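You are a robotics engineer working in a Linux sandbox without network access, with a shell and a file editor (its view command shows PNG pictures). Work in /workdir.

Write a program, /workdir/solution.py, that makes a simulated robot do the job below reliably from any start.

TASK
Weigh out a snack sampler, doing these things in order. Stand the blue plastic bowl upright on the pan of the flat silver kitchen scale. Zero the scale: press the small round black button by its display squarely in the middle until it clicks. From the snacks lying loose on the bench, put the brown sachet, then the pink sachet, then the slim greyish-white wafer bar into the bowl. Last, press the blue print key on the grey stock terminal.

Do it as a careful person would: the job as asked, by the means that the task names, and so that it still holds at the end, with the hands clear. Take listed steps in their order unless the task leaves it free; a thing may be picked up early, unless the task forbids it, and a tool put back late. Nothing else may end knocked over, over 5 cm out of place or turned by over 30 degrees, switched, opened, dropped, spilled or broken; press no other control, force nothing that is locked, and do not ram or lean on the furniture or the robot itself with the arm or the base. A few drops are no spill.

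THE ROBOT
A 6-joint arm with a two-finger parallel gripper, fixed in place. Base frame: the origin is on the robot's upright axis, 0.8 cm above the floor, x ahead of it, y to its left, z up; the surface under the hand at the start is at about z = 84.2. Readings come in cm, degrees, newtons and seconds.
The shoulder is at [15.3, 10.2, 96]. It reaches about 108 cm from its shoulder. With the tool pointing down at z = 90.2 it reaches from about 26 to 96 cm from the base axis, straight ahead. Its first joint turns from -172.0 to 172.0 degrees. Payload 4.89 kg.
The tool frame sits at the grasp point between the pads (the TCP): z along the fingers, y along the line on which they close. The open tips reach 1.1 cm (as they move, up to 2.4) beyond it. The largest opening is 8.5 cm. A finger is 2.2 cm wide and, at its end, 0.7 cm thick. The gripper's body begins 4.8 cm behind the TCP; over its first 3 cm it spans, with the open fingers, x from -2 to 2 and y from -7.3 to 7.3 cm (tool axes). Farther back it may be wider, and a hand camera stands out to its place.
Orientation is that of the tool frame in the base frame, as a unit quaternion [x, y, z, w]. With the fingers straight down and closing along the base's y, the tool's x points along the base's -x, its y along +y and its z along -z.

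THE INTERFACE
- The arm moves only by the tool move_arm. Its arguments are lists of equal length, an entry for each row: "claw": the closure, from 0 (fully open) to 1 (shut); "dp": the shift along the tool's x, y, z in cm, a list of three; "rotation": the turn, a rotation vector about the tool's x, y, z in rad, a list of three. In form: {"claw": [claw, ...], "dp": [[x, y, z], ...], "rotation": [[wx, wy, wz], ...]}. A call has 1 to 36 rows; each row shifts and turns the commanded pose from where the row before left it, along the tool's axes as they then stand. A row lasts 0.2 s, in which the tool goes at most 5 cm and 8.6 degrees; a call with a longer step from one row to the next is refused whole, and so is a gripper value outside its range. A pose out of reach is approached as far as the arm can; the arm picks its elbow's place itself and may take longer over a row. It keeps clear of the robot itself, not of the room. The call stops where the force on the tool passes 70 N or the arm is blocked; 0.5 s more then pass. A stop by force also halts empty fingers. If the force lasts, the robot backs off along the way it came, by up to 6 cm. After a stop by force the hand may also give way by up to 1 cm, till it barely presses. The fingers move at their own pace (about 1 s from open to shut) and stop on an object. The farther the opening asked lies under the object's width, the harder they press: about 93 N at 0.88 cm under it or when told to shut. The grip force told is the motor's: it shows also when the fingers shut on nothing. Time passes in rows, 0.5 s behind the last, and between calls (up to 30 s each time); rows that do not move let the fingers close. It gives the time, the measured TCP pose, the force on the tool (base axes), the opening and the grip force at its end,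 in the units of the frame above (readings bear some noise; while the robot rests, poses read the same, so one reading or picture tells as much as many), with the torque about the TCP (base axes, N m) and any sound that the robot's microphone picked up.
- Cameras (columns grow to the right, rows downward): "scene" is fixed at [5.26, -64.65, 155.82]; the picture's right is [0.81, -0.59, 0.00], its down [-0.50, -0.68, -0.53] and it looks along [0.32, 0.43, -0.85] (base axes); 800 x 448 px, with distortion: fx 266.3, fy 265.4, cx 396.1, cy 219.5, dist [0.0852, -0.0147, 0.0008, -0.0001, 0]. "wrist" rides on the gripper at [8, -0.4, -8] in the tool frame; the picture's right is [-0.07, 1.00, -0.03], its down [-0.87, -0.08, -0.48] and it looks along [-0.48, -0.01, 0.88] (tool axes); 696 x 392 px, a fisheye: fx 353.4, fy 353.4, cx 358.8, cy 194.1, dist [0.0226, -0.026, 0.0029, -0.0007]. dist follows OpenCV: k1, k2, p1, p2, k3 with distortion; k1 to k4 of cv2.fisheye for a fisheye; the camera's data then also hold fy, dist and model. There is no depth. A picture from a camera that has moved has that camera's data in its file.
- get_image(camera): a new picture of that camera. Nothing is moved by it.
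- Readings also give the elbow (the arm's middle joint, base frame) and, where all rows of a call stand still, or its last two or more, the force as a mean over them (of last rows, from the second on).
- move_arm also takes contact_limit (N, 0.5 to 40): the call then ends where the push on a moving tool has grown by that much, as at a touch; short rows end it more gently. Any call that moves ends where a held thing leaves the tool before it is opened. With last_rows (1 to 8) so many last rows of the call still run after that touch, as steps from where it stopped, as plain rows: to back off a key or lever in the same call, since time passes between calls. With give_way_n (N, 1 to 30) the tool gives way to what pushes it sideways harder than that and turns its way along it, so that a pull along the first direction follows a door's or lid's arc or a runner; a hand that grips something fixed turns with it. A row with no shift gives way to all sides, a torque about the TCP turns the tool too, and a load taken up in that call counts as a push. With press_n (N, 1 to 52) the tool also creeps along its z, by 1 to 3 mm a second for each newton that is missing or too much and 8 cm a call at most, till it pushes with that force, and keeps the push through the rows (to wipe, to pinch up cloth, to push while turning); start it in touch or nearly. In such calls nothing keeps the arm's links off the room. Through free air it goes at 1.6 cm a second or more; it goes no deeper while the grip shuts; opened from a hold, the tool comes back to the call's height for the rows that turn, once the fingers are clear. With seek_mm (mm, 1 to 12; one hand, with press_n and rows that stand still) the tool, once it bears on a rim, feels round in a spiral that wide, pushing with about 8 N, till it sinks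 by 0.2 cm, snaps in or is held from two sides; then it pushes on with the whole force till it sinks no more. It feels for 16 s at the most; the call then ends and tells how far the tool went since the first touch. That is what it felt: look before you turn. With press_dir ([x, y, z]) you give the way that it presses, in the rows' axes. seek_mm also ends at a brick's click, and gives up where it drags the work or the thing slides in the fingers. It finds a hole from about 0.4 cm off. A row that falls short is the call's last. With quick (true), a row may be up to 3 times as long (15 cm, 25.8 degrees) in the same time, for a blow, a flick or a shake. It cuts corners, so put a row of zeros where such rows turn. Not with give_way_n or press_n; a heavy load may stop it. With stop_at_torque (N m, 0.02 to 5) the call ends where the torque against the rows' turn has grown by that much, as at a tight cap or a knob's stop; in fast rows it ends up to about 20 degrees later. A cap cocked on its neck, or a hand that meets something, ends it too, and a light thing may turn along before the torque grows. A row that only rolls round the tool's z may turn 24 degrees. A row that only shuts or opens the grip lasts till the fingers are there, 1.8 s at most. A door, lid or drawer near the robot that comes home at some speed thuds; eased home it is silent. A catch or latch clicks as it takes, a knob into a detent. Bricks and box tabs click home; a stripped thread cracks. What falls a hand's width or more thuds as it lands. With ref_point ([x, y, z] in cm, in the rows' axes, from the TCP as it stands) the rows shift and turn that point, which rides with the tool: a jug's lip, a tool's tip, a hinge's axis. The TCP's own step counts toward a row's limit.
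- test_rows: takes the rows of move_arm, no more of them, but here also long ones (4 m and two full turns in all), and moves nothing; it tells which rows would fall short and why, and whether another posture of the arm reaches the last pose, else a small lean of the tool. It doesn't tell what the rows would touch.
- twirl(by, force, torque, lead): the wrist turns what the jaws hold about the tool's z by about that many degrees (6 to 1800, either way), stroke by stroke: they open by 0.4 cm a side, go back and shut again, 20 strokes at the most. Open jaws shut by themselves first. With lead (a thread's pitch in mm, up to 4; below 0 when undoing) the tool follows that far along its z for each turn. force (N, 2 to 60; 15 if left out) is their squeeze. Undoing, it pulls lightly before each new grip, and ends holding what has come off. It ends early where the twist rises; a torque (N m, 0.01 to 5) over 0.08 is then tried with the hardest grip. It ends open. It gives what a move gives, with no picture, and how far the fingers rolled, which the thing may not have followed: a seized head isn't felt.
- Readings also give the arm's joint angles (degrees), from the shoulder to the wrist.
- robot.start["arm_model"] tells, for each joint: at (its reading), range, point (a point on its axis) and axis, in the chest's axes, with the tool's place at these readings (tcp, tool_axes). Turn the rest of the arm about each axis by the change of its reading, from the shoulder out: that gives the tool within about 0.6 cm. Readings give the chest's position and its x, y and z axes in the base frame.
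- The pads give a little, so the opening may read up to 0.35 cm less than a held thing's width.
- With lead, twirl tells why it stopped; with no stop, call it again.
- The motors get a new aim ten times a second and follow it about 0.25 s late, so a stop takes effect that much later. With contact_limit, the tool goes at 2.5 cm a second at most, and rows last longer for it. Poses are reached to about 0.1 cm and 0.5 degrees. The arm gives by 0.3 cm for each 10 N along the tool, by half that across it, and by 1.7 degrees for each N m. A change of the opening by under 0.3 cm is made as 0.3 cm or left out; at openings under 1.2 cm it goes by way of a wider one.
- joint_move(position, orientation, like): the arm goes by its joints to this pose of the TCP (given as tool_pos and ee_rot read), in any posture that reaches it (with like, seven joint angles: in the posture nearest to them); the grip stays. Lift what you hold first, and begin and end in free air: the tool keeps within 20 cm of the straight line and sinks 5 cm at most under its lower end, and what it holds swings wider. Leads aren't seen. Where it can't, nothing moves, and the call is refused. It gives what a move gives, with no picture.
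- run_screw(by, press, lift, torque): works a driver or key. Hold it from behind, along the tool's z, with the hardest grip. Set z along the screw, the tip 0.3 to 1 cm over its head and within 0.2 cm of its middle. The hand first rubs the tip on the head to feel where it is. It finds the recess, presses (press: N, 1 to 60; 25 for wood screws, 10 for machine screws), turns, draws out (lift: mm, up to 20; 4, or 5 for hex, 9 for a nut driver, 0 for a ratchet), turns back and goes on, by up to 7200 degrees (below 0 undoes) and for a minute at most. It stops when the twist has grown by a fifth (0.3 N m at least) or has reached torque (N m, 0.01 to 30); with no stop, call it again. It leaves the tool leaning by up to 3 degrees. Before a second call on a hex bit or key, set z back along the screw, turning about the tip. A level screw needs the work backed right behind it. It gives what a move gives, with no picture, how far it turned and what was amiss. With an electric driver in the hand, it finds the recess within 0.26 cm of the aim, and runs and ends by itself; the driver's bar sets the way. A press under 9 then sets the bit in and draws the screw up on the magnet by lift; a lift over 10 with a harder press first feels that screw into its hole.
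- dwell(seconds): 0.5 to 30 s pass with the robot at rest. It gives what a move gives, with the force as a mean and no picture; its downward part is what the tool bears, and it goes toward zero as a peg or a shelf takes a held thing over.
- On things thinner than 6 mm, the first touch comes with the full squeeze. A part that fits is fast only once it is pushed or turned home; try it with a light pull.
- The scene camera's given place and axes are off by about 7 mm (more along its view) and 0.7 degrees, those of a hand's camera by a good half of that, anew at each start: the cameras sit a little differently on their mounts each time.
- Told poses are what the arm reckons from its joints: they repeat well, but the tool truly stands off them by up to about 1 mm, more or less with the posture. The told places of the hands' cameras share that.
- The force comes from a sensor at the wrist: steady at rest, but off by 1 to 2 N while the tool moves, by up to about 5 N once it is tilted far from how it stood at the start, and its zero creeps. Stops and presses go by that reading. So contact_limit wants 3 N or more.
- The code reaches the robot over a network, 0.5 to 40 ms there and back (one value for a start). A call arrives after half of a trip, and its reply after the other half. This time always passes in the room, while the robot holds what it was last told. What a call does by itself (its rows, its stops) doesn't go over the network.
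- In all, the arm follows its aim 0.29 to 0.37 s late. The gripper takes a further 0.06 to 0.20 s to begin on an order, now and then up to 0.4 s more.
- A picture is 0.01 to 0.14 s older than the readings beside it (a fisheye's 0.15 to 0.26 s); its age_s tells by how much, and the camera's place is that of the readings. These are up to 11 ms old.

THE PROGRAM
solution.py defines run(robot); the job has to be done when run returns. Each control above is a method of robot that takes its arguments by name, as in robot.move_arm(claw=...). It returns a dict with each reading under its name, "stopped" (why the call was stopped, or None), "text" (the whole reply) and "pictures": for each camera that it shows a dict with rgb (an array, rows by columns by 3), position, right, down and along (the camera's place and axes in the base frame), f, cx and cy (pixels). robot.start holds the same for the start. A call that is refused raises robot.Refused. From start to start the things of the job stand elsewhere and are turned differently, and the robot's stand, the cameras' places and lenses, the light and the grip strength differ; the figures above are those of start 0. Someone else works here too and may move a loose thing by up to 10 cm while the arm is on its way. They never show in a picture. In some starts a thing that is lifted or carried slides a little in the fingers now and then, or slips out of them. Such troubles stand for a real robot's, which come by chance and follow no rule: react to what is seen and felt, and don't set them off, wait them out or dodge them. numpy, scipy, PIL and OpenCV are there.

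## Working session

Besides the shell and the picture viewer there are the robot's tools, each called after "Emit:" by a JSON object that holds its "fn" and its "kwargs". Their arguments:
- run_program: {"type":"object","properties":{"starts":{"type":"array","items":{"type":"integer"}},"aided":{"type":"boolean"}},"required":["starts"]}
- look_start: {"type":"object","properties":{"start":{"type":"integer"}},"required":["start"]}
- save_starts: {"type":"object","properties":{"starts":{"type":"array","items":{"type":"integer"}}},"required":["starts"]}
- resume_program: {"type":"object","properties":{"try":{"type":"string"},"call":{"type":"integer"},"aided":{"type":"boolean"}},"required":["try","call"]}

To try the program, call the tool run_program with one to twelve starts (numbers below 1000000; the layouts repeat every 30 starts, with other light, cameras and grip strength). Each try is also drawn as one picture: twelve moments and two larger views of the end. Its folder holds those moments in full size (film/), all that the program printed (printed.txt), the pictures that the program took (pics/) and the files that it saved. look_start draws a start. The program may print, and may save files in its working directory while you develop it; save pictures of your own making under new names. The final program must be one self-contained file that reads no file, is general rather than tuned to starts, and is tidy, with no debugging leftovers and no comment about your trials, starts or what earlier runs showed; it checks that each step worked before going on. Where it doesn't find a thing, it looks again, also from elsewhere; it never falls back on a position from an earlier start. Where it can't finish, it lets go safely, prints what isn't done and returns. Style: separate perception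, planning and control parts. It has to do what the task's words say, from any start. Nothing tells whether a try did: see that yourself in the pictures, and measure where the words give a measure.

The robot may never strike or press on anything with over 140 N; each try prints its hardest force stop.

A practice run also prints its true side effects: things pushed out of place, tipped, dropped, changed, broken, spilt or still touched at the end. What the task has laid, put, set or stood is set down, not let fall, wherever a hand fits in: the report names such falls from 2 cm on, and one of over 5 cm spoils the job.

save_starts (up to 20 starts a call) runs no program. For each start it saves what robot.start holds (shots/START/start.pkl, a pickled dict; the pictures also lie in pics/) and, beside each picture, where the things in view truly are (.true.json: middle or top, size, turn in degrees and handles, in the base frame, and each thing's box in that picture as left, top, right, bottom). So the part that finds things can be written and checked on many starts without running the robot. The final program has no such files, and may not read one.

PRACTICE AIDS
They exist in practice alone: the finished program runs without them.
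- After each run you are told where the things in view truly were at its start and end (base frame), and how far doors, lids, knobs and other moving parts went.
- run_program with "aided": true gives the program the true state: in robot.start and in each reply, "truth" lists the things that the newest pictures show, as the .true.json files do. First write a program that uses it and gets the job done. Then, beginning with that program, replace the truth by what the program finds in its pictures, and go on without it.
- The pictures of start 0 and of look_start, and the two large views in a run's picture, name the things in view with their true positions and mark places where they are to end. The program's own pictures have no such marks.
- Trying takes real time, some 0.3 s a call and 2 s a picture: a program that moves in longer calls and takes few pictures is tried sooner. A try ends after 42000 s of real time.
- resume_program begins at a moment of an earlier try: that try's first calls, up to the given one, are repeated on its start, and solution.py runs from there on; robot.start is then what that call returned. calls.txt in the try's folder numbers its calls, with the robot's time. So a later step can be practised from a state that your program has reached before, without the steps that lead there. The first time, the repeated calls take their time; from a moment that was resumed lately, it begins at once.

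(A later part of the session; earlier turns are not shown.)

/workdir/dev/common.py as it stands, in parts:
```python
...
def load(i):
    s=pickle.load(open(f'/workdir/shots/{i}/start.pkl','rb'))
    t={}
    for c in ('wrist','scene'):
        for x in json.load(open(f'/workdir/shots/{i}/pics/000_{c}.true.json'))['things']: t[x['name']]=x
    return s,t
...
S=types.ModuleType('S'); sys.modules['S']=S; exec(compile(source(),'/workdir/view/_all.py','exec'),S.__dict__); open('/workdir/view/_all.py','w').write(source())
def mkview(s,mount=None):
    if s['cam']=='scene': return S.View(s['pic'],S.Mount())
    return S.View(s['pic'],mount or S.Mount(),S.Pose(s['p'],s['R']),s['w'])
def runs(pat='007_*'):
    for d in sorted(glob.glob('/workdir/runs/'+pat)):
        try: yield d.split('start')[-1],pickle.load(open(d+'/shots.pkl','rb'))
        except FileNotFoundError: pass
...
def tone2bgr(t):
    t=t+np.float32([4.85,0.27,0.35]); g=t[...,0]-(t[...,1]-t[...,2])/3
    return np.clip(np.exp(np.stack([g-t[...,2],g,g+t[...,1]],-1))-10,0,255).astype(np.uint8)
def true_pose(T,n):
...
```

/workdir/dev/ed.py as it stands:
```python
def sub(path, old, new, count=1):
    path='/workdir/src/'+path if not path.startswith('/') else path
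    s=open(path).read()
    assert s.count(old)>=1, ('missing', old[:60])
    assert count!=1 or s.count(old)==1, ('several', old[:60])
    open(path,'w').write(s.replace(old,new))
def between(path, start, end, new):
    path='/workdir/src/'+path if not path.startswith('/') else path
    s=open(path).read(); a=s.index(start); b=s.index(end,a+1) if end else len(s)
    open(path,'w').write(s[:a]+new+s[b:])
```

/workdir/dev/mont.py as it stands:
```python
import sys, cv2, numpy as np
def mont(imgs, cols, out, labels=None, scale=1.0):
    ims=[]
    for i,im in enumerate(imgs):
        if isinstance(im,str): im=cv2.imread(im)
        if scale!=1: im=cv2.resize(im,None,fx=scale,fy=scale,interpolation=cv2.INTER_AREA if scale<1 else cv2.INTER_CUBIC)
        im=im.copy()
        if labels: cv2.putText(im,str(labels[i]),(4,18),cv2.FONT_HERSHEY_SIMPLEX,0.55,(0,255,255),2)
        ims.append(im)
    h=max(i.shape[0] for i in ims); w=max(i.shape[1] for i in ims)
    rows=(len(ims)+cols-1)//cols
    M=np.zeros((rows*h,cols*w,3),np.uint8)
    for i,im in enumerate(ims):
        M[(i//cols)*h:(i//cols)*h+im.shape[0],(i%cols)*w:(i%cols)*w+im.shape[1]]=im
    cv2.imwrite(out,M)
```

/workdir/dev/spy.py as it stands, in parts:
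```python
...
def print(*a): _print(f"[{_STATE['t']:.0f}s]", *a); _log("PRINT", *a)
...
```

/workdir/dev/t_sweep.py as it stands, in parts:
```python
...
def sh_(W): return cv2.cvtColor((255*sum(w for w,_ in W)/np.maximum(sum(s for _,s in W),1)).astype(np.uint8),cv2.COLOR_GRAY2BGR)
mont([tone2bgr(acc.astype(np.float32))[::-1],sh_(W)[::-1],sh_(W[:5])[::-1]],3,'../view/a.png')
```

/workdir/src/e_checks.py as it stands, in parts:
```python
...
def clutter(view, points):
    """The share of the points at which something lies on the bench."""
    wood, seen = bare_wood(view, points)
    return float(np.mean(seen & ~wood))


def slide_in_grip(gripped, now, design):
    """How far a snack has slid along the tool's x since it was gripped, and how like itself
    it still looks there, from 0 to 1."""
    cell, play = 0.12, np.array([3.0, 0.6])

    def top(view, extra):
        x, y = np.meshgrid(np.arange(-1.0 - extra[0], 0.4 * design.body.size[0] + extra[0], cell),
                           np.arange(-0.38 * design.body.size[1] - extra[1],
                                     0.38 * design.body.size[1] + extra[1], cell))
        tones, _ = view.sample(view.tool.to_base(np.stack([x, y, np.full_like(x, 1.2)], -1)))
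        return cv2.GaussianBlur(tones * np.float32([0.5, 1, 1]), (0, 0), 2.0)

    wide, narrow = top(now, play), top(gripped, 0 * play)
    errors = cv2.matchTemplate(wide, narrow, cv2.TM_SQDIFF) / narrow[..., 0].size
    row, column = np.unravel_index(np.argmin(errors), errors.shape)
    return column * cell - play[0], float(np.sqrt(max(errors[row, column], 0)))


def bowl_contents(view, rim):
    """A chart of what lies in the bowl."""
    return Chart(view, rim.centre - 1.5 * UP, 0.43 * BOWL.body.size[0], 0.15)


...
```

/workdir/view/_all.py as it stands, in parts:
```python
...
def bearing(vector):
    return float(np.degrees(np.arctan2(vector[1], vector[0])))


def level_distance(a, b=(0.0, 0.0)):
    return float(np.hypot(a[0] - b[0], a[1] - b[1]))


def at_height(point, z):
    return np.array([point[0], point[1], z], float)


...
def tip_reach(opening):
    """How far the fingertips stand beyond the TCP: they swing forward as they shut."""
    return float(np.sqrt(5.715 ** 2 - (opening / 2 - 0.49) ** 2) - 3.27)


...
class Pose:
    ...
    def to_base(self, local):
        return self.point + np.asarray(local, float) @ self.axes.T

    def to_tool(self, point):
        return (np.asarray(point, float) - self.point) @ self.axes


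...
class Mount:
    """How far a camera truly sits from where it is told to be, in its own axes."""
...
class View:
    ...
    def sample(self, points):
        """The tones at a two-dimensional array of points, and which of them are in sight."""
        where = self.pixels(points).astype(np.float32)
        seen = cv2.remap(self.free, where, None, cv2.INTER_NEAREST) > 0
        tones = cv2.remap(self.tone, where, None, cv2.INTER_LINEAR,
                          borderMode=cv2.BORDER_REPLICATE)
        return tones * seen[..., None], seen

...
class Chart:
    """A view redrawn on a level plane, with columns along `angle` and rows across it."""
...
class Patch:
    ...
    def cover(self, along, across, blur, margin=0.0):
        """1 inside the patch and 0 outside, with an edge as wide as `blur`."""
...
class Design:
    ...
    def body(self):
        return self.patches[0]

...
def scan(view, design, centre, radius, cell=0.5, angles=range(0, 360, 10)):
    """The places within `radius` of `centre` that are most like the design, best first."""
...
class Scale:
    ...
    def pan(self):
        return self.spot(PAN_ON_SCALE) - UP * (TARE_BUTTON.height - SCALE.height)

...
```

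Emit:
{"fn": "run_program", "kwargs": {"starts": [0,61], "aided": true}}

```text
start 0: the program ran to its end; ended at 236 s after 183 calls; force stops 0; side effects: none; picture: runs/010_start0/film.png
truly, at the start (base frame, cm): plastic bowl middle [48.7, -7.2, 87.2], turned -127.0 degrees; kitchen scale pan top [40.3, -40.9, 86.0], turned -132.0 degrees; kitchen scale tare button middle [28.9, -38.1, 86.1], slid to -0.0 (shut 0.0, open 0.2); cocoa biscuit sachet middle [16.3, -68.9, 85.0], turned 121.0 degrees; sugar cracker sachet middle [66.6, 10.7, 85.0], turned 36.0 degrees; coconut wafer bar middle [60.0, -12.6, 85.1], turned -59.0 degrees; print key middle [77.9, -44.6, 88.5], slid to -0.0 (shut 0.0, open 0.3); checked cloth middle [66.4, -36.0, 86.2], its own corners [[73.3, -44.1, 84.4], [61.7, -45.0, 84.5], [56.8, -27.5, 84.4], [77.9, -36.3, 88.6]], 36% lying open; kitchen scale middle [39.0, -39.7, 85.1], turned -132.0 degrees
truly, at the end (base frame, cm): plastic bowl middle [41.1, -40.3, 89.0], turned -133.0 degrees; kitchen scale pan top [40.3, -40.9, 86.0], turned -132.0 degrees; kitchen scale tare button middle [28.9, -38.1, 86.1], slid to -0.0 (shut 0.0, open 0.2); cocoa biscuit sachet middle [41.0, -40.3, 88.1]; sugar cracker sachet middle [40.9, -40.2, 89.3]; coconut wafer bar middle [41.1, -40.1, 90.7]; print key middle [77.9, -44.6, 88.5], slid to -0.0 (shut 0.0, open 0.3); save key middle [80.9, -40.8, 88.5], slid to -0.0 (shut 0.0, open 0.3); plus key middle [82.5, -45.3, 88.5], slid to -0.0 (shut 0.0, open 0.3); minus key middle [85.6, -41.4, 88.5], slid to -0.0 (shut 0.0, open 0.3); clear key middle [83.9, -37.1, 88.5], slid to -0.0 (shut 0.0, open 0.3); terminal mode slider middle [86.0, -49.0, 88.9], slid to 0.0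 (shut 0.0, open 1.6); stock terminal middle [85.3, -48.1, 89.9], turned -129.0 degrees; terminal power switch middle [90.3, -43.6, 88.9], slid to 1.6 (shut 0.0, open 1.6); checked cloth middle [66.4, -36.0, 86.2], its own corners [[73.3, -44.1, 84.4], [61.7, -45.0, 84.5], [56.8, -27.5, 84.4], [77.9, -36.3, 88.6]], 36% lying open; printer lid middle [99.8, -38.8, 93.8], turned to -0.0 degrees (shut 0.0, open 105.0)
truly, parts that move: kitchen scale tare button slides from 0 (shut) to 2 (open) mm: -0 at the start, -0 to 2 on the way, -0 at the end; print key slides from 0 (shut) to 3 (open) mm: -0 at the start, -0 to 3 on the way, -0 at the end; scanner trigger slides from 0 (shut) to 4 (open) mm: -0 at the start, -0 to -0 on the way, -0 at the end; save key slides from 0 (shut) to 3 (open) mm: -0 at the start, -0 to -0 on the way, -0 at the end; foot charging pin slides from 0 (shut) to 3 (open) mm: -0 at the start, -0 to -0 on the way, -0 at the end; plus key slides from 0 (shut) to 3 (open) mm: -0 at the start, -0 to -0 on the way, -0 at the end; clear key slides from 0 (shut) to 3 (open) mm: -0 at the start, -0 to -0 on the way, -0 at the end; minus key slides from 0 (shut) to 3 (open) mm: -0 at the start, -0 to -0 on the way, -0 at the end
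[236s] All steps are done.

start 61: the program ran to its end; ended at 335 s after 262 calls; force stops 0; side effects: none; picture: runs/010_start61/film.png
truly, at the start (base frame, cm): plastic bowl middle [54.2, -11.3, 87.4], turned -21.0 degrees; kitchen scale pan top [42.4, -37.1, 86.1], turned -137.0 degrees; kitchen scale tare button middle [31.3, -33.1, 86.2], slid to -0.0 (shut 0.0, open 0.2); cocoa biscuit sachet middle [11.7, -63.7, 85.2], turned -125.0 degrees; sugar cracker sachet middle [80.4, 24.8, 85.2], turned -55.0 degrees; coconut wafer bar middle [59.0, 2.4, 85.2], turned -156.0 degrees; print key middle [80.2, -43.5, 88.6], slid to -0.0 (shut 0.0, open 0.3); kitchen scale middle [41.1, -35.7, 85.2], turned -137.0 degrees; scanner trigger middle [48.6, -60.4, 87.6], slid to -0.0 (shut 0.0, open 0.4); barcode scanner middle [46.6, -60.0, 87.6], turned -125.0 degrees; chocolate wafer box middle [33.8, -75.5, 85.9], turned -142.0 degrees; checked cloth middle [69.4, -34.1, 86.4], its own corners [[75.6, -42.7, 84.6], [64.0, -42.7, 84.7], [60.4, -24.9, 84.6], [80.8, -35.2, 88.7]], 36% lying open
truly, at the end (base frame, cm): plastic bowl middle [42.7, -37.1, 89.2], turned -25.0 degrees; kitchen scale tare button middle [31.3, -33.1, 86.2], slid to -0.0 (shut 0.0, open 0.2); cocoa biscuit sachet middle [42.6, -37.0, 88.3]; sugar cracker sachet middle [42.6, -37.2, 89.5]; coconut wafer bar middle [42.7, -37.8, 90.9]; print key middle [80.2, -43.5, 88.6], slid to -0.0 (shut 0.0, open 0.3); save key middle [83.5, -39.9, 88.6], slid to -0.0 (shut 0.0, open 0.3); plus key middle [84.7, -44.5, 88.6], slid to -0.0 (shut 0.0, open 0.3); minus key middle [88.1, -40.8, 88.6], slid to -0.0 (shut 0.0, open 0.3); clear key middle [86.7, -36.4, 88.6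], slid to -0.0 (shut 0.0, open 0.3); terminal mode slider middle [88.0, -48.4, 89.1], slid to 0.0 (shut 0.0, open 1.6); stock terminal middle [87.3, -47.5, 90.1], turned -133.0 degrees; checked cloth middle [69.4, -34.1, 86.4], its own corners [[75.6, -42.7, 84.6], [64.0, -42.7, 84.7], [60.4, -24.9, 84.6], [80.8, -35.2, 88.7]], 36% lying open; terminal power switch middle [92.7, -43.4, 89.1], slid to 1.6 (shut 0.0, open 1.6); printer lid middle [102.4, -39.3, 94.0], turned to -0.0 degrees (shut 0.0, open 105.0); stock terminal plug middle [99.4, -60.7, 101.3], turned -133.0 degrees
truly, parts that move: kitchen scale tare button slides from 0 (shut) to 2 (open) mm: -0 at the start, -0 to 1.4 on the way, -0 at the end; print key slides from 0 (shut) to 3 (open) mm: -0 at the start, -0 to 3 on the way, -0 at the end; scanner trigger slides from 0 (shut) to 4 (open) mm: -0 at the start, -0 to -0 on the way, -0 at the end; save key slides from 0 (shut) to 3 (open) mm: -0 at the start, -0 to -0 on the way, -0 at the end; clear key slides from 0 (shut) to 3 (open) mm: -0 at the start, -0 to -0 on the way, -0 at the end; plus key slides from 0 (shut) to 3 (open) mm: -0 at the start, -0 to -0 on the way, -0 at the end; foot charging pin slides from 0 (shut) to 3 (open) mm: -0 at the start, -0 to -0 on the way, -0 at the end; minus key slides from 0 (shut) to 3 (open) mm: -0 at the start, -0 to -0 on the way, -0 at the end
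[176s] Setback while trying to put the pink sachet into the bowl: it doesn't show in the bowl
[223s] Setback while trying to put the pink sachet into the bowl: it doesn't show in the bowl
[335s] All steps are done.
```

```bash
cd /workdir; cut -c1-190 runs/010_start61/log.txt | sed 's/<put_in_bowl//' | tail -n +16
```

```text
  56.8 #12  grip<move_bowl<stand_bowl [ 39.25 -43.26  91.76] F [-0.4, -0.3, 0.2] w 3.6 0.1   
  59.8 #12  grip<overview<candidates<find<find_bowl<stand_bowl [ 38.58 -44.68  96.54] F [-0.4, -0.7, -0.8] w 8.53 0.1   
  62.7 #13  scan blue bowl (S[ 43.11 -37.66  90.4 ] a0 s0.77 z1.00)
  62.7 #13  refine blue bowl S[ 43.05 -37.38  90.4 ] a14 s0.77 z1.07
  65.4 #14  fit_ring (R[ 42.7  -37.08  92.09] r7.35 t0.4, 1.000)
  68.4 #15  find_scale Scale[ 31.31 -33.09  86.27] a-47 pan[ 42.43 -36.95  86.1 ]
  73.9 #16  grip<press<zero_scale [ 31.28 -33.12  96.15] F [-0.5, -0.1, 0.2] w 0.0 67.6   
  76.7 #16  feel<press<zero_scale [ 31.3  -33.14  89.23] F [-0.5, -0.5, -0.4] w 0.0 67.4   
  78.3 #16  push_till_click<press<zero_scale [ 31.31 -33.14  88.72] F [-1.2, 1.4, 7.1] w 0.0 82.5 5  
  80.0 #16  push_till_click<press<zero_scale [ 31.31 -33.14  88.68] F [-1.3, 2.0, 9.8] w 0.0 82.3 10  
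  81.7 #16  push_till_click<press<zero_scale [ 31.29 -33.15  88.62] F [-1.8, 3.4, 16.5] w 0.0 83.3 18  click
  86.0 #16  grip<clear_hand<zero_scale [ 31.28 -33.11 100.24] F [-0.3, -0.2, -0.6] w 8.47 0.1   
  89.1 #17  find_scale Scale[ 31.32 -33.09  86.27] a-47 pan[ 42.43 -36.95  86.1 ]
  89.1 #17  reading_width 2.820
  92.0 #18  fit_ring (R[ 42.73 -37.06  92.09] r7.32 t0.0, 1.000)
  96.8 #19  scan brown sachet (S[ 11.98 -63.62  85.3 ] a330 s0.76 z1.00, S[  7.43 -60.82  85.3 ] a150 s0.33 z1.00)
  96.8 #19  refine brown sachet S[ 11.92 -63.77  85.3 ] a324 s0.76 z1.02
 100.3 #20  scan brown sachet (S[ 11.62 -64.07  85.3 ] a320 s0.71 z1.00)
 100.3 #20  refine brown sachet S[ 11.86 -63.87  85.3 ] a325 s0.71 z1.00
 106.7 #20  feel<take [ 11.83 -63.93  85.44] F [-0.5, -0.6, 0.5] w 8.47 0.1  stopped in row 21: the force on the tool 
 109.1 #20  grip<take [ 11.83 -63.89  86.55] F [-0.8, 0.1, -0.7] w 5.15 0.6   
 114.0 #22  slide_in_grip brown sachet (0.240, 0.095)
 118.5 #23  slide_in_grip brown sachet (0.240, 0.156)
 118.5 #23  fit_ring (R[ 42.67 -37.03  92.09] r7.30 t0.0, 0.611)
 123.6 #23  feel<lay_in_bowl [ 42.72 -36.98  89.49] F [-0.2, -0.5, 0.0] w 5.15 0.4   
 124.8 #23  grip<lay_in_bowl [ 42.72 -36.98  89.49] F [-0.2, -0.3, 0.0] w 7.15 0.1   
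 130.7 #23  grip<look_into_bowl<lies_in_bowl [ 42.71 -37.06 104.07] F [-0.4, -0.8, -0.7] w 8.53 0.1   
 131.7 #24  fit_ring (R[ 42.73 -37.07  92.09] r7.32 t0.0, 1.000)
 131.7 #24  changed_area 74.947
 138.5 #25  scan pink sachet (S[80.7  24.65 85.3 ] a40 s0.70 z1.00, S[75.8 20.8 85.3] a230 s0.10 z1.00)
 138.5 #25  refine pink sachet S[80.51 24.9  85.3 ] a35 s0.70 z0.97
 142.6 #26  scan pink sachet (S[80.51 24.6  85.3 ] a40 s0.68 z1.00)
 142.6 #26  refine pink sachet S[80.5  24.92 85.3 ] a35 s0.68 z0.96
 148.8 #26  feel<take [80.4  24.99 85.41] F [0.4, -1.0, 0.9] w 8.53 0.2  stopped in row 21: the force on the tool 
 151.6 #26  grip<take [80.45 24.96 86.41] F [-0.5, -0.3, -0.5] w 5.85 0.7   
 156.5 #28  slide_in_grip pink sachet (-2.160, 0.072)
 163.2 #29  slide_in_grip pink sachet (-3.000, 0.480)
 163.2 #29  fit_ring (R[ 42.68 -37.03  92.09] r7.30 t0.0, 0.667)
 167.9 #29  feel<lay_in_bowl [ 42.69 -37.04  90.54] F [-0.1, -0.9, 0.2] w 5.85 0.1   
 169.2 #29  grip<lay_in_bowl [ 42.69 -37.04  90.54] F [0.2, -0.9, -0.3] w 7.92 0.1   
 174.8 #29  grip<look_into_bowl<lies_in_bowl [ 42.67 -36.99 104.04] F [-0.8, -0.1, -0.4] w 8.53 0.0   
 175.8 #30  fit_ring (R[ 42.73 -37.05  92.09] r7.33 t0.0, 1.000)
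 175.8 #30  changed_area 0.000
 175.8 #30  PRINT Setback while trying to put the pink sachet into the bowl: it doesn't show in the bowl
 178.7 #31  fit_ring (R[ 42.73 -37.07  92.09] r7.32 t0.0, 1.000)
 178.7 #31  changed_area 0.000
 180.9 #32  scan pink sachet (S[ 48.28 -39.13  85.3 ] a180 s0.05 z1.00, S[ 40.23 -41.58  85.3 ] a140 s0.04 z1.00)
 186.2 #33  scan pink sachet (S[87.74 18.27 85.3 ] a30 s0.73 z1.00, S[82.49 14.77 85.3 ] a220 s0.12 z1.00)
 186.2 #33  refine pink sachet S[87.55 18.23 85.3 ] a34 s0.73 z0.97
 189.3 #34  scan pink sachet (S[87.55 18.23 85.3 ] a30 s0.72 z1.00)
 189.3 #34  refine pink sachet S[87.61 18.18 85.3 ] a35 s0.72 z0.96
 195.5 #34  feel<take [87.64 18.18 85.4 ] F [-0.2, -0.5, 0.4] w 8.53 0.4  stopped in row 20: the force on the tool 
 199.0 #34  grip<take [87.61 18.21 86.44] F [-0.3, -0.2, -0.3] w 5.6 0.6   
 203.9 #36  slide_in_grip pink sachet (2.400, 0.254)
 210.4 #37  slide_in_grip pink sachet (-3.000, 0.476)
 210.4 #37  fit_ring (R[ 42.67 -37.04  92.09] r7.29 t0.0, 0.667)
 214.9 #37  feel<lay_in_bowl [ 42.68 -37.08  90.58] F [-0.1, 0.6, 0.0] w 5.55 0.0   
 216.2 #37  grip<lay_in_bowl [ 42.68 -37.08  90.58] F [0.2, 0.3, -0.3] w 7.88 0.1   
 221.7 #37  grip<look_into_bowl<lies_in_bowl [ 42.66 -37.06 104.09] F [0.0, -0.1, -1.1] w 8.53 0.0   
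 222.7 #38  fit_ring (R[ 42.72 -37.07  92.09] r7.32 t0.0, 1.000)
 222.7 #38  changed_area 0.000
 222.7 #38  PRINT Setback while trying to put the pink sachet into the bowl: it doesn't show in the bowl
 225.5 #39  fit_ring (R[ 42.73 -37.09  92.09] r7.33 t0.0, 1.000)
 225.5 #39  changed_area 0.000
 227.7 #40  scan pink sachet (S[ 48.27 -39.14  85.3 ] a180 s0.05 z1.00, S[ 40.22 -41.59  85.3 ] a140 s0.04 z1.00)
 232.7 #41  scan pink sachet (S[90.73 20.74 85.3 ] a40 s0.55 z1.00, S[85.48 17.59 85.3 ] a220 s0.13 z1.00)
 232.7 #41  refine pink sachet S[90.53 20.9  85.3 ] a35 s0.55 z0.95
 236.0 #42  scan pink sachet (S[90.53 20.9  85.3 ] a30 s0.58 z1.00)
 236.0 #42  refine pink sachet S[90.57 20.93 85.3 ] a34 s0.58 z0.93
 242.5 #42  feel<take [90.57 20.89 85.4 ] F [-0.8, -0.6, 0.8] w 8.53 0.1  stopped in row 21: the force on the tool 
 245.3 #42  grip<take [90.53 20.88 86.6 ] F [-0.9, 0.1, 0.5] w 5.05 0.8   
 250.4 #44  slide_in_grip pink sachet (0.240, 0.060)
 256.9 #45  slide_in_grip pink sachet (0.360, 0.179)
 256.9 #45  fit_ring (R[ 42.67 -37.05  92.09] r7.29 t0.0, 0.589)
 261.4 #45  feel<lay_in_bowl [ 42.66 -37.01  90.71] F [-0.6, -0.8, 0.4] w 5.05 0.7   
 262.9 #45  grip<lay_in_bowl [ 42.67 -37.02  90.66] F [0.3, -0.4, 0.3] w 7.95 0.1   
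 268.3 #45  grip<look_into_bowl<lies_in_bowl [ 42.64 -36.98 104.11] F [-0.1, -0.3, -0.6] w 8.53 0.0   
 269.3 #46  fit_ring (R[ 42.71 -37.07  92.09] r7.33 t0.0, 1.000)
 269.3 #46  changed_area 69.682
 275.0 #47  scan wafer bar (S[59.26  2.25 85.4 ] a290 s0.57 z1.00, S[61.01 -2.65 85.4 ] a110 s0.30 z1.00)
 275.0 #47  refine wafer bar S[58.77  2.98 85.4 ] a295 s0.57 z1.07
 279.1 #48  scan wafer bar (S[59.07  2.38 85.4 ] a290 s0.59 z1.00)
 279.1 #48  refine wafer bar S[58.68  3.09 85.4 ] a294 s0.59 z1.08
 280.9 #48  grip<take [58.71  3.05 94.37] F [-0.5, -0.5, -0.1] w 4.85 0.2   
 286.5 #48  feel<take [58.73  3.06 86.46] F [-1.1, 0.0, 0.4] w 4.85 0.1  stopped in row 20: the force on the tool 
 293.1 #48  grip<take [58.71  3.04 86.97] F [-0.4, -0.3, -0.7] w 1.65 1.0   
 297.9 #50  slide_in_grip wafer bar (0.000, 0.047)
 302.7 #51  slide_in_grip wafer bar (0.000, 0.052)
 302.7 #51  fit_ring (R[ 42.7  -37.04  92.09] r7.29 t0.0, 0.611)
 306.4 #51  feel<lay_in_bowl [ 42.67 -37.08  92.43] F [-0.4, -0.6, 0.3] w 1.65 0.9   
 307.6 #51  grip<lay_in_bowl [ 42.67 -37.07  92.43] F [-0.3, -0.3, 0.1] w 3.12 0.1   
 313.3 #51  grip<look_into_bowl<lies_in_bowl [ 42.73 -37.13 104.1 ] F [-0.3, -0.8, -0.2] w 8.53 0.0   
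 314.3 #52  fit_ring (R[ 42.71 -37.06  92.09] r7.32 t0.0, 0.933)
 314.3 #52  changed_area 31.387
 320.9 #54  scan print key (S[ 80.35 -43.7   88.95] a50 s0.72 z1.00, S[ 77.55 -39.5   88.95] a20 s0.19 z1.00)
 320.9 #54  refine print key S[ 80.09 -43.43  88.95] a48 s0.72 z1.00
 324.0 #55  scan print key (S[ 80.09 -43.43  88.95] a50 s0.63 z1.00)
 324.0 #55  refine print key S[ 80.03 -43.37  88.95] a48 s0.63 z0.99
 326.4 #55  grip<press<press_print [ 77.76 -42.14  97.95] F [-0.2, -0.1, 0.1] w 0.0 74.6   
 329.2 #55  feel<press<press_print [ 80.02 -43.45  91.94] F [-0.1, -0.2, -0.2] w 0.0 73.3   
 330.9 #55  push_till_click<press<press_print [ 80.05 -43.44  91.13] F [-0.9, 0.2, 4.1] w 0.0 82.7 5  click
 334.9 #55  grip<clear_hand [ 77.87 -42.21 100.31] F [-0.4, -0.3, -0.5] w 8.47 0.1   
 334.9 #55  PRINT All steps are done.
 334.9 #55  cpu 17.4
```

```bash
cd /workdir/dev && cat > show.py <<'EOF'
import sys,pickle,glob,cv2
from mont import mont
d=glob.glob('/workdir/runs/'+sys.argv[1])[0]; sh=pickle.load(open(d+'/shots.pkl','rb'))
ids=[int(x) for x in sys.argv[2].split(',')]; sc=float(sys.argv[3]) if len(sys.argv)>3 else 0.55
mont([cv2.cvtColor(sh[i]['pic']['rgb'],cv2.COLOR_RGB2BGR) for i in ids],min(len(ids),int(1600/(696*sc))),'/workdir/view/a.png',[f"{i} {sh[i]['tag'][5:22]}" for i in ids],sc)
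if len(sys.argv)>4:
    for i in ids:
        t=[t for n,t in sh[i]['truth'].items() if sys.argv[4] in n][0]; print(i,sh[i]['t'],sh[i]['p'],t['centre'],t.get('yaw'))
EOF
python show.py 010_start61 26,27,28,29,34,35,36,42,44,49,51,52 0.55 sugar
```

```text
26 142.6 [80.46 25.08 94.32] [80.4, 24.8, 85.2] -55.0
27 152.6 [80.45 24.97 86.41] [87.5, 18.1, 85.2] -55.0
28 156.5 [80.42 24.98 98.09] [87.5, 18.1, 85.2] -55.0
29 163.2 [ 42.68 -37.04  97.86] [87.5, 18.1, 85.2] -55.0
34 189.3 [86.15 17.93 94.32] [87.5, 18.1, 85.2] -55.0
35 200.0 [87.61 18.21 86.45] [87.5, 18.1, 85.2] None
36 203.9 [86.16 17.89 98.13] [90.5, 20.8, 85.0] None
42 236.0 [87.06 20.07 94.37] [90.5, 20.8, 85.0] None
44 250.4 [86.07 19.84 98.11] [86.1, 19.7, 96.3] None
49 294.1 [58.71  3.04 86.97] [42.6, -37.2, 89.5] None
51 302.7 [ 42.7  -37.11  97.93] [42.6, -37.2, 89.5] None
52 314.3 [ 42.73 -37.13 104.1 ] [42.6, -37.2, 89.5] None
```

View /workdir/view/a.png

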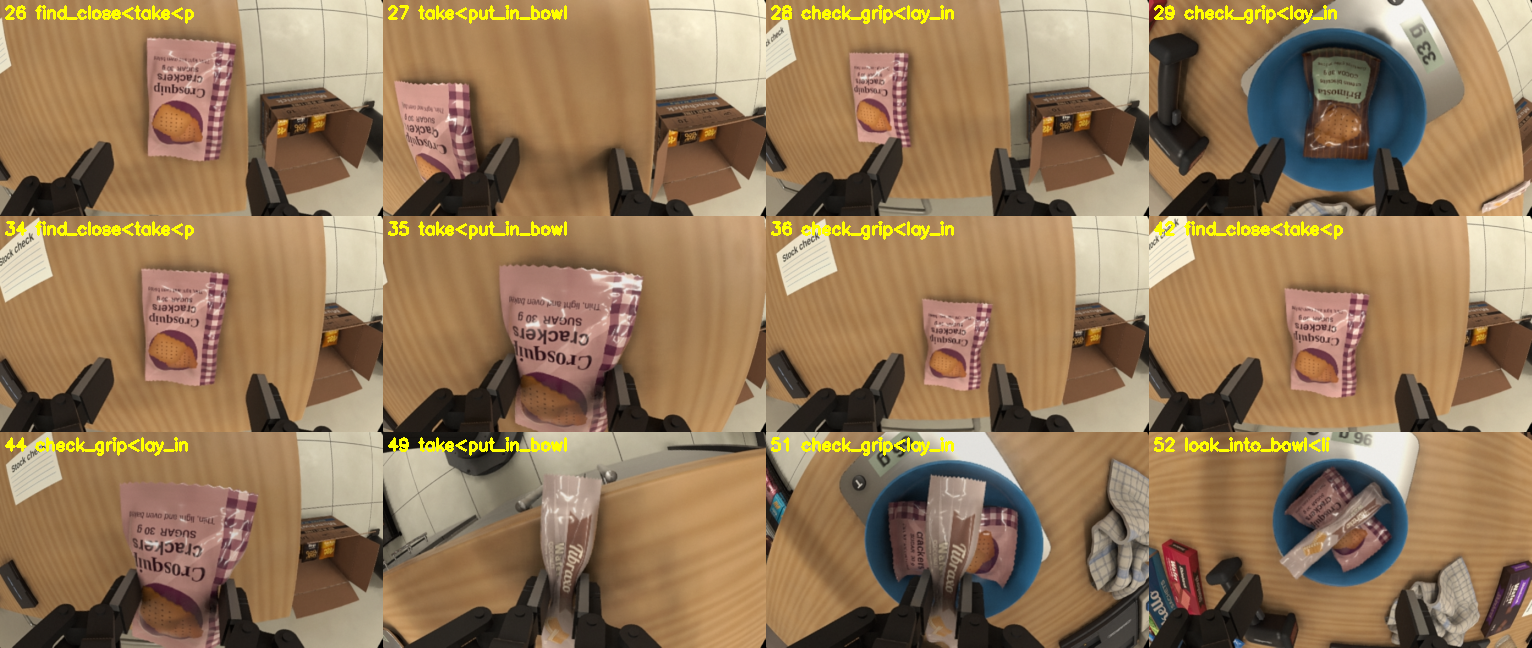

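```bash
cd /workdir/dev && cat > t_held.py <<'EOF'
from common import *
from dataclasses import replace
N=dict(brown=(S.BROWN_SACHET,'cocoa biscuit sachet'),pink=(S.PINK_SACHET,'sugar cracker sachet'),bar=(S.WAFER_BAR,'coconut wafer bar'))
ims=[];L=[]
for i,sh in runs(sys.argv[1]):
    order=['brown','pink','bar']
    for k,s in enumerate(sh):
        if not s['tag'].startswith(('look<take','look<check_grip')): continue
        T=s['truth']; pan=np.array(T['kitchen scale pan']['top'])
        n=[n for n in order if N[n][1] not in T or not(S.level_distance(T[N[n][1]]['centre'],pan)<4 and T[N[n][1]]['centre'][2]<pan[2]+6)][0]
        d=N[n][0]; v=mkview(s,S.Mount(*s['mount'])); rel=v.tool.to_tool(T[N[n][1]]['centre'])
        yaw=S.bearing(v.tool.axes[:,0]); o=[]
        z=S.tip_reach(s['w'])-(0.9 if 'take' in s['tag'] else 0.5)
        for dd in (d,replace(d,on_wood=False,margin=0.7),replace(d,margin=0)):
            g=S.scan(v,dd,v.tool.to_base((0,0,z)),3.5,cell=0.25,angles=(yaw,yaw+180))[0]
            o.append(f'{g.score:.2f} {v.tool.to_tool(g.point)[:2]}')
        print(i,k,n,s['tag'][5:10],rel,' | '.join(o))
        ims.append(tone2bgr(S.Chart(v,v.tool.to_base((0,0,z)),(10,6),0.1,yaw).tone)); L.append(f'{i} {k}')
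mont(ims,8,'../view/a.png',L)
EOF
python t_held.py '010*'
```

```text
0 21 brown take< [ 0.2  -0.11  1.44] 0.27 [ 0.34 -0.09] | 0.23 [ 0.9  -0.04] | 0.22 [ 0.9  -0.04]
0 22 brown check [0.15 0.02 1.93] 0.19 [0.56 0.04] | 0.13 [ 1.46 -0.  ] | 0.15 [ 1.46 -0.  ]
0 23 brown check [ 0.22 -0.01  2.19] 0.09 [0.5  0.01] | 0.20 [0.5  0.01] | 0.28 [0.25 0.  ]
0 27 pink take< [0.2  0.02 1.43] 0.29 [ 0.29 -0.41] | 0.31 [ 0.29 -0.41] | 0.36 [ 0.15 -0.2 ]
0 28 pink check [ 0.12 -0.03  2.28] 0.27 [ 0.49 -0.26] | 0.30 [ 0.49 -0.26] | 0.33 [ 0.49 -0.26]
0 29 pink check [ 0.18 -0.01  2.33] 0.07 [ 0.76 -0.74] | 0.13 [3.23 1.3 ] | 0.25 [ 0.51 -0.49]
0 33 bar take< [ 0.19 -0.07  1.79] 0.00 [0.56 0.05] | 0.00 [0.56 0.05] | 0.00 [1.09 1.56]
0 34 bar check [ 0.17 -0.07  2.27] 0.00 [ 0.9  -0.03] | 0.00 [0.56 0.05] | 0.00 [1.09 1.56]
0 35 bar check [ 0.02 -0.07  2.42] 0.00 [ 1.29 -3.24] | 0.00 [ 1.29 -3.24] | 0.00 [ 1.29 -3.24]
61 21 brown take< [ 0.25 -0.06  1.45] 0.26 [0.35 0.06] | 0.26 [0.35 0.06] | 0.25 [0.35 0.06]
61 22 brown check [ 0.17 -0.02  1.89] 0.26 [0.14 0.2 ] | 0.26 [0.14 0.2 ] | 0.24 [0.14 0.2 ]
61 23 brown check [0.24 0.04 1.9 ] 0.01 [0.23 0.27] | 0.15 [0.23 0.27] | 0.19 [0.23 0.27]
61 27 pink take< [-1.87 -9.66  1.25] 0.01 [ 0.83 -3.38] | 0.01 [2.87 2.  ] | 0.01 [2.87 2.  ]
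61 28 pink check [-1.93 -9.62 12.93] 0.00 [ 1.1  -2.89] | 0.02 [ 1.92 -2.32] | 0.01 [2.87 2.  ]
61 29 pink check [-48.51  51.94  12.58] 0.01 [ 1.95 -2.87] | 0.01 [ 1.95 -2.87] | 0.01 [ 1.95 -2.87]
61 35 pink take< [ 0.15 -0.03  1.25] 0.14 [ 0.36 -0.97] | 0.02 [ 2.04 -2.54] | 0.05 [ 2.04 -2.54]
61 36 pink check [-5.28 -0.06 13.11] 0.04 [ 3.14 -1.49] | 0.04 [ 2.93 -1.63] | 0.03 [ 2.86 -1.98]
61 37 pink check [-51.72  54.32  12.97] 0.02 [ 1.72 -2.88] | 0.02 [ 1.97 -2.86] | 0.02 [ 1.97 -2.86]
61 43 pink take< [ 0.07 -0.05  1.5 ] 0.10 [ 0.63 -1.38] | 0.03 [ 2.24 -2.41] | 0.06 [ 2.24 -2.41]
61 44 pink check [ 0.06 -0.13  1.81] 0.13 [ 0.29 -1.32] | 0.02 [ 2.03 -2.55] | 0.02 [ 1.96 -2.9 ]
61 45 pink check [ 0.04 -0.04  1.77] 0.04 [ 1.94 -2.36] | 0.05 [ 1.96 -2.61] | 0.07 [ 1.96 -2.61]
61 49 bar take< [-0.71  0.01  1.97] 0.00 [1.57 0.16] | 0.00 [1.57 0.16] | 0.00 [1.74 1.61]
61 50 bar check [-0.71  0.01  2.32] 0.00 [1.57 0.16] | 0.00 [1.57 0.16] | 0.00 [1.74 1.61]
61 51 bar check [-0.7   0.04  2.33] 0.00 [ 1.47 -3.16] | 0.00 [ 1.47 -3.16] | 0.00 [ 1.47 -3.16]
```

View /workdir/view/a.png

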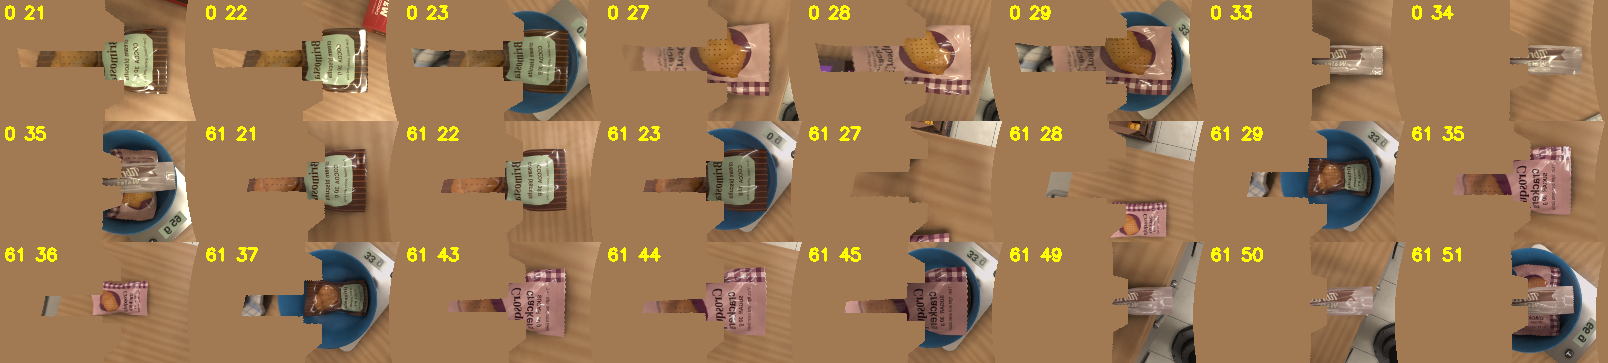

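```bash
cd /workdir/dev && python - <<'EOF'
from ed import *
between('e_checks.py','def slide_in_grip','def bowl_contents','''def grip_window(view, design, cell, play=(0.0, 0.0)):
    """A grid of points on the half of a gripped snack that the wrist camera sees."""
    length, width = design.body.size
    x, y = np.meshgrid(np.arange(1.5 - play[0], length / 2 - 0.6 + play[0], cell),
                       np.arange(-0.38 * width - play[1], 0.38 * width + play[1], cell))
    return view.tool.to_base(np.stack([x, y, np.full_like(x, 1.3)], -1))


def slide_in_grip(gripped, now, design):
    """How far a snack has slid along the tool's x since it was gripped, and how like itself
    it still looks there: 1 is a perfect likeness."""
    cell, play = 0.12, (2.4, 0.6)

    def blurred(view, *play):
        tones, seen = view.sample(grip_window(view, design, cell, *play))
        return (cv2.GaussianBlur(tones * np.float32([0.35, 1, 1]), (0, 0), 1.5),
                cv2.erode(seen.astype(np.uint8), np.ones((5, 5))) > 0)

    (model, model_seen), (image, image_seen) = blurred(gripped), blurred(now, play)
    height, length = model_seen.shape
    best = (0.0, 0.0)
    for row, column in np.ndindex(*(np.subtract(image_seen.shape, model_seen.shape) + 1)):
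        part = np.s_[row:row + height, column:column + length]
        seen = model_seen & image_seen[part]
        if seen.mean() > 0.5:
            a, b = model[seen], image[part][seen]
            tint = a.mean(0) - b.mean(0)
            a, b = a - a.mean(0), b - b.mean(0)
            likeness = 2 * np.mean(a * b) / (np.mean(a * a + b * b) + 0.3 * np.mean(tint ** 2) + 1e-4)
            best = max(best, (float(likeness), column * cell - play[0]))
    return best[::-1]


''')
EOF
cat > t_held.py <<'EOF'
from common import *
import time
N=dict(brown=(S.BROWN_SACHET,'cocoa biscuit sachet'),pink=(S.PINK_SACHET,'sugar cracker sachet'),bar=(S.WAFER_BAR,'coconut wafer bar'))
for i,sh in runs(sys.argv[1]):
    V=lambda k: mkview(sh[k],S.Mount(*sh[k]['mount']))
    for k,s in enumerate(sh):
        if not s['tag'].startswith(('look<take')): continue
        T=s['truth']; n=min((n for n in N if N[n][1] in T),key=lambda n:S.level_distance(T[N[n][1]]['centre'],s['p'])); d=N[n][0]; g=V(k)
        o=[]
        for j in (k-1,k+1,k+2,k+3):
            if j>=len(sh) or sh[j]['cam']!='wrist': continue
            v=V(j); rel=v.tool.to_tool(sh[j]['truth'][N[n][1]]['centre']); held=np.linalg.norm(rel)<4; sl,li=S.slide_in_grip(g,v,d)
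            o.append(f"{'HELD' if held else 'no  '} {li:.2f} {sl:+.1f}")
        print(i,k,f'{n:5s}','cl %.2f'%S.clutter(g,S.grip_window(g,d,0.2)),' | '.join(o))
EOF
python t_held.py '010*'
cat > t_bar.py <<'EOF'
from common import *
ims=[];L=[]
N=dict(brown=(S.BROWN_SACHET,'cocoa biscuit sachet'),pink=(S.PINK_SACHET,'sugar cracker sachet'),bar=(S.WAFER_BAR,'coconut wafer bar'))
for i,sh in runs(sys.argv[1]):
    for k,s in enumerate(sh):
        if not s['tag'].startswith('look<find_close<take'): continue
        T=s['truth']; n=min((n for n in N if N[n][1] in T),key=lambda n:S.level_distance(T[N[n][1]]['centre'],s['p'])); d=N[n][0]
        if 'yaw' not in T[N[n][1]] or n not in sys.argv[2]: continue
        c,a=true_pose(T,n); v=mkview(s,S.Mount(*s['mount'])); z0=T['kitchen scale pan']['top'][2]-1.8
        ch=S.Chart(v,S.at_height(c,z0+d.height),(9,5 if n!='bar' else 2.5),0.035,a); im=tone2bgr(ch.tone).copy()
        for p in d.patches:
            cs,_=cv2.findContours((p.cover(ch.along,ch.across,.01)>.5).astype(np.uint8),cv2.RETR_LIST,cv2.CHAIN_APPROX_NONE); cv2.drawContours(im,cs,-1,(0,255,0),1)
        ims.append(im); L.append(f'{i} {k}')
mont(ims,3,'../view/a.png',L)
EOF
python t_bar.py '010*' brown,pink,bar
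```

```text
0 21 brown cl 0.87 no   0.20 +1.4 | HELD 0.69 +0.4 | HELD 0.56 +0.4 | no   0.05 -0.6
0 27 pink  cl 0.95 no   0.44 +2.0 | HELD 0.88 +0.4 | HELD 0.88 +0.4 | no   0.28 +2.4
0 33 bar   cl 0.79 no   0.53 +0.1 | HELD 0.65 +0.1 | HELD 0.74 -0.1 | no   0.04 -0.1
61 21 brown cl 0.90 no   0.37 +1.2 | HELD 0.81 +0.2 | HELD 0.76 +0.2 | no   0.07 -0.8
61 27 pink  cl 0.00 no   0.03 +0.0 | no   0.01 +1.0 | no   0.01 +1.9 | no   0.01 +2.0
61 35 pink  cl 0.95 no   0.14 +1.3 | no   0.11 +0.1 | no   0.02 +2.4 | no   0.03 +2.4
61 43 pink  cl 0.93 no   0.10 +0.2 | HELD 0.71 +0.1 | HELD 0.44 +0.2 | no   0.06 +2.4
61 49 bar   cl 0.87 no   0.67 +1.8 | HELD 0.91 +0.0 | HELD 0.75 -0.2 | no   0.22 +2.4
```

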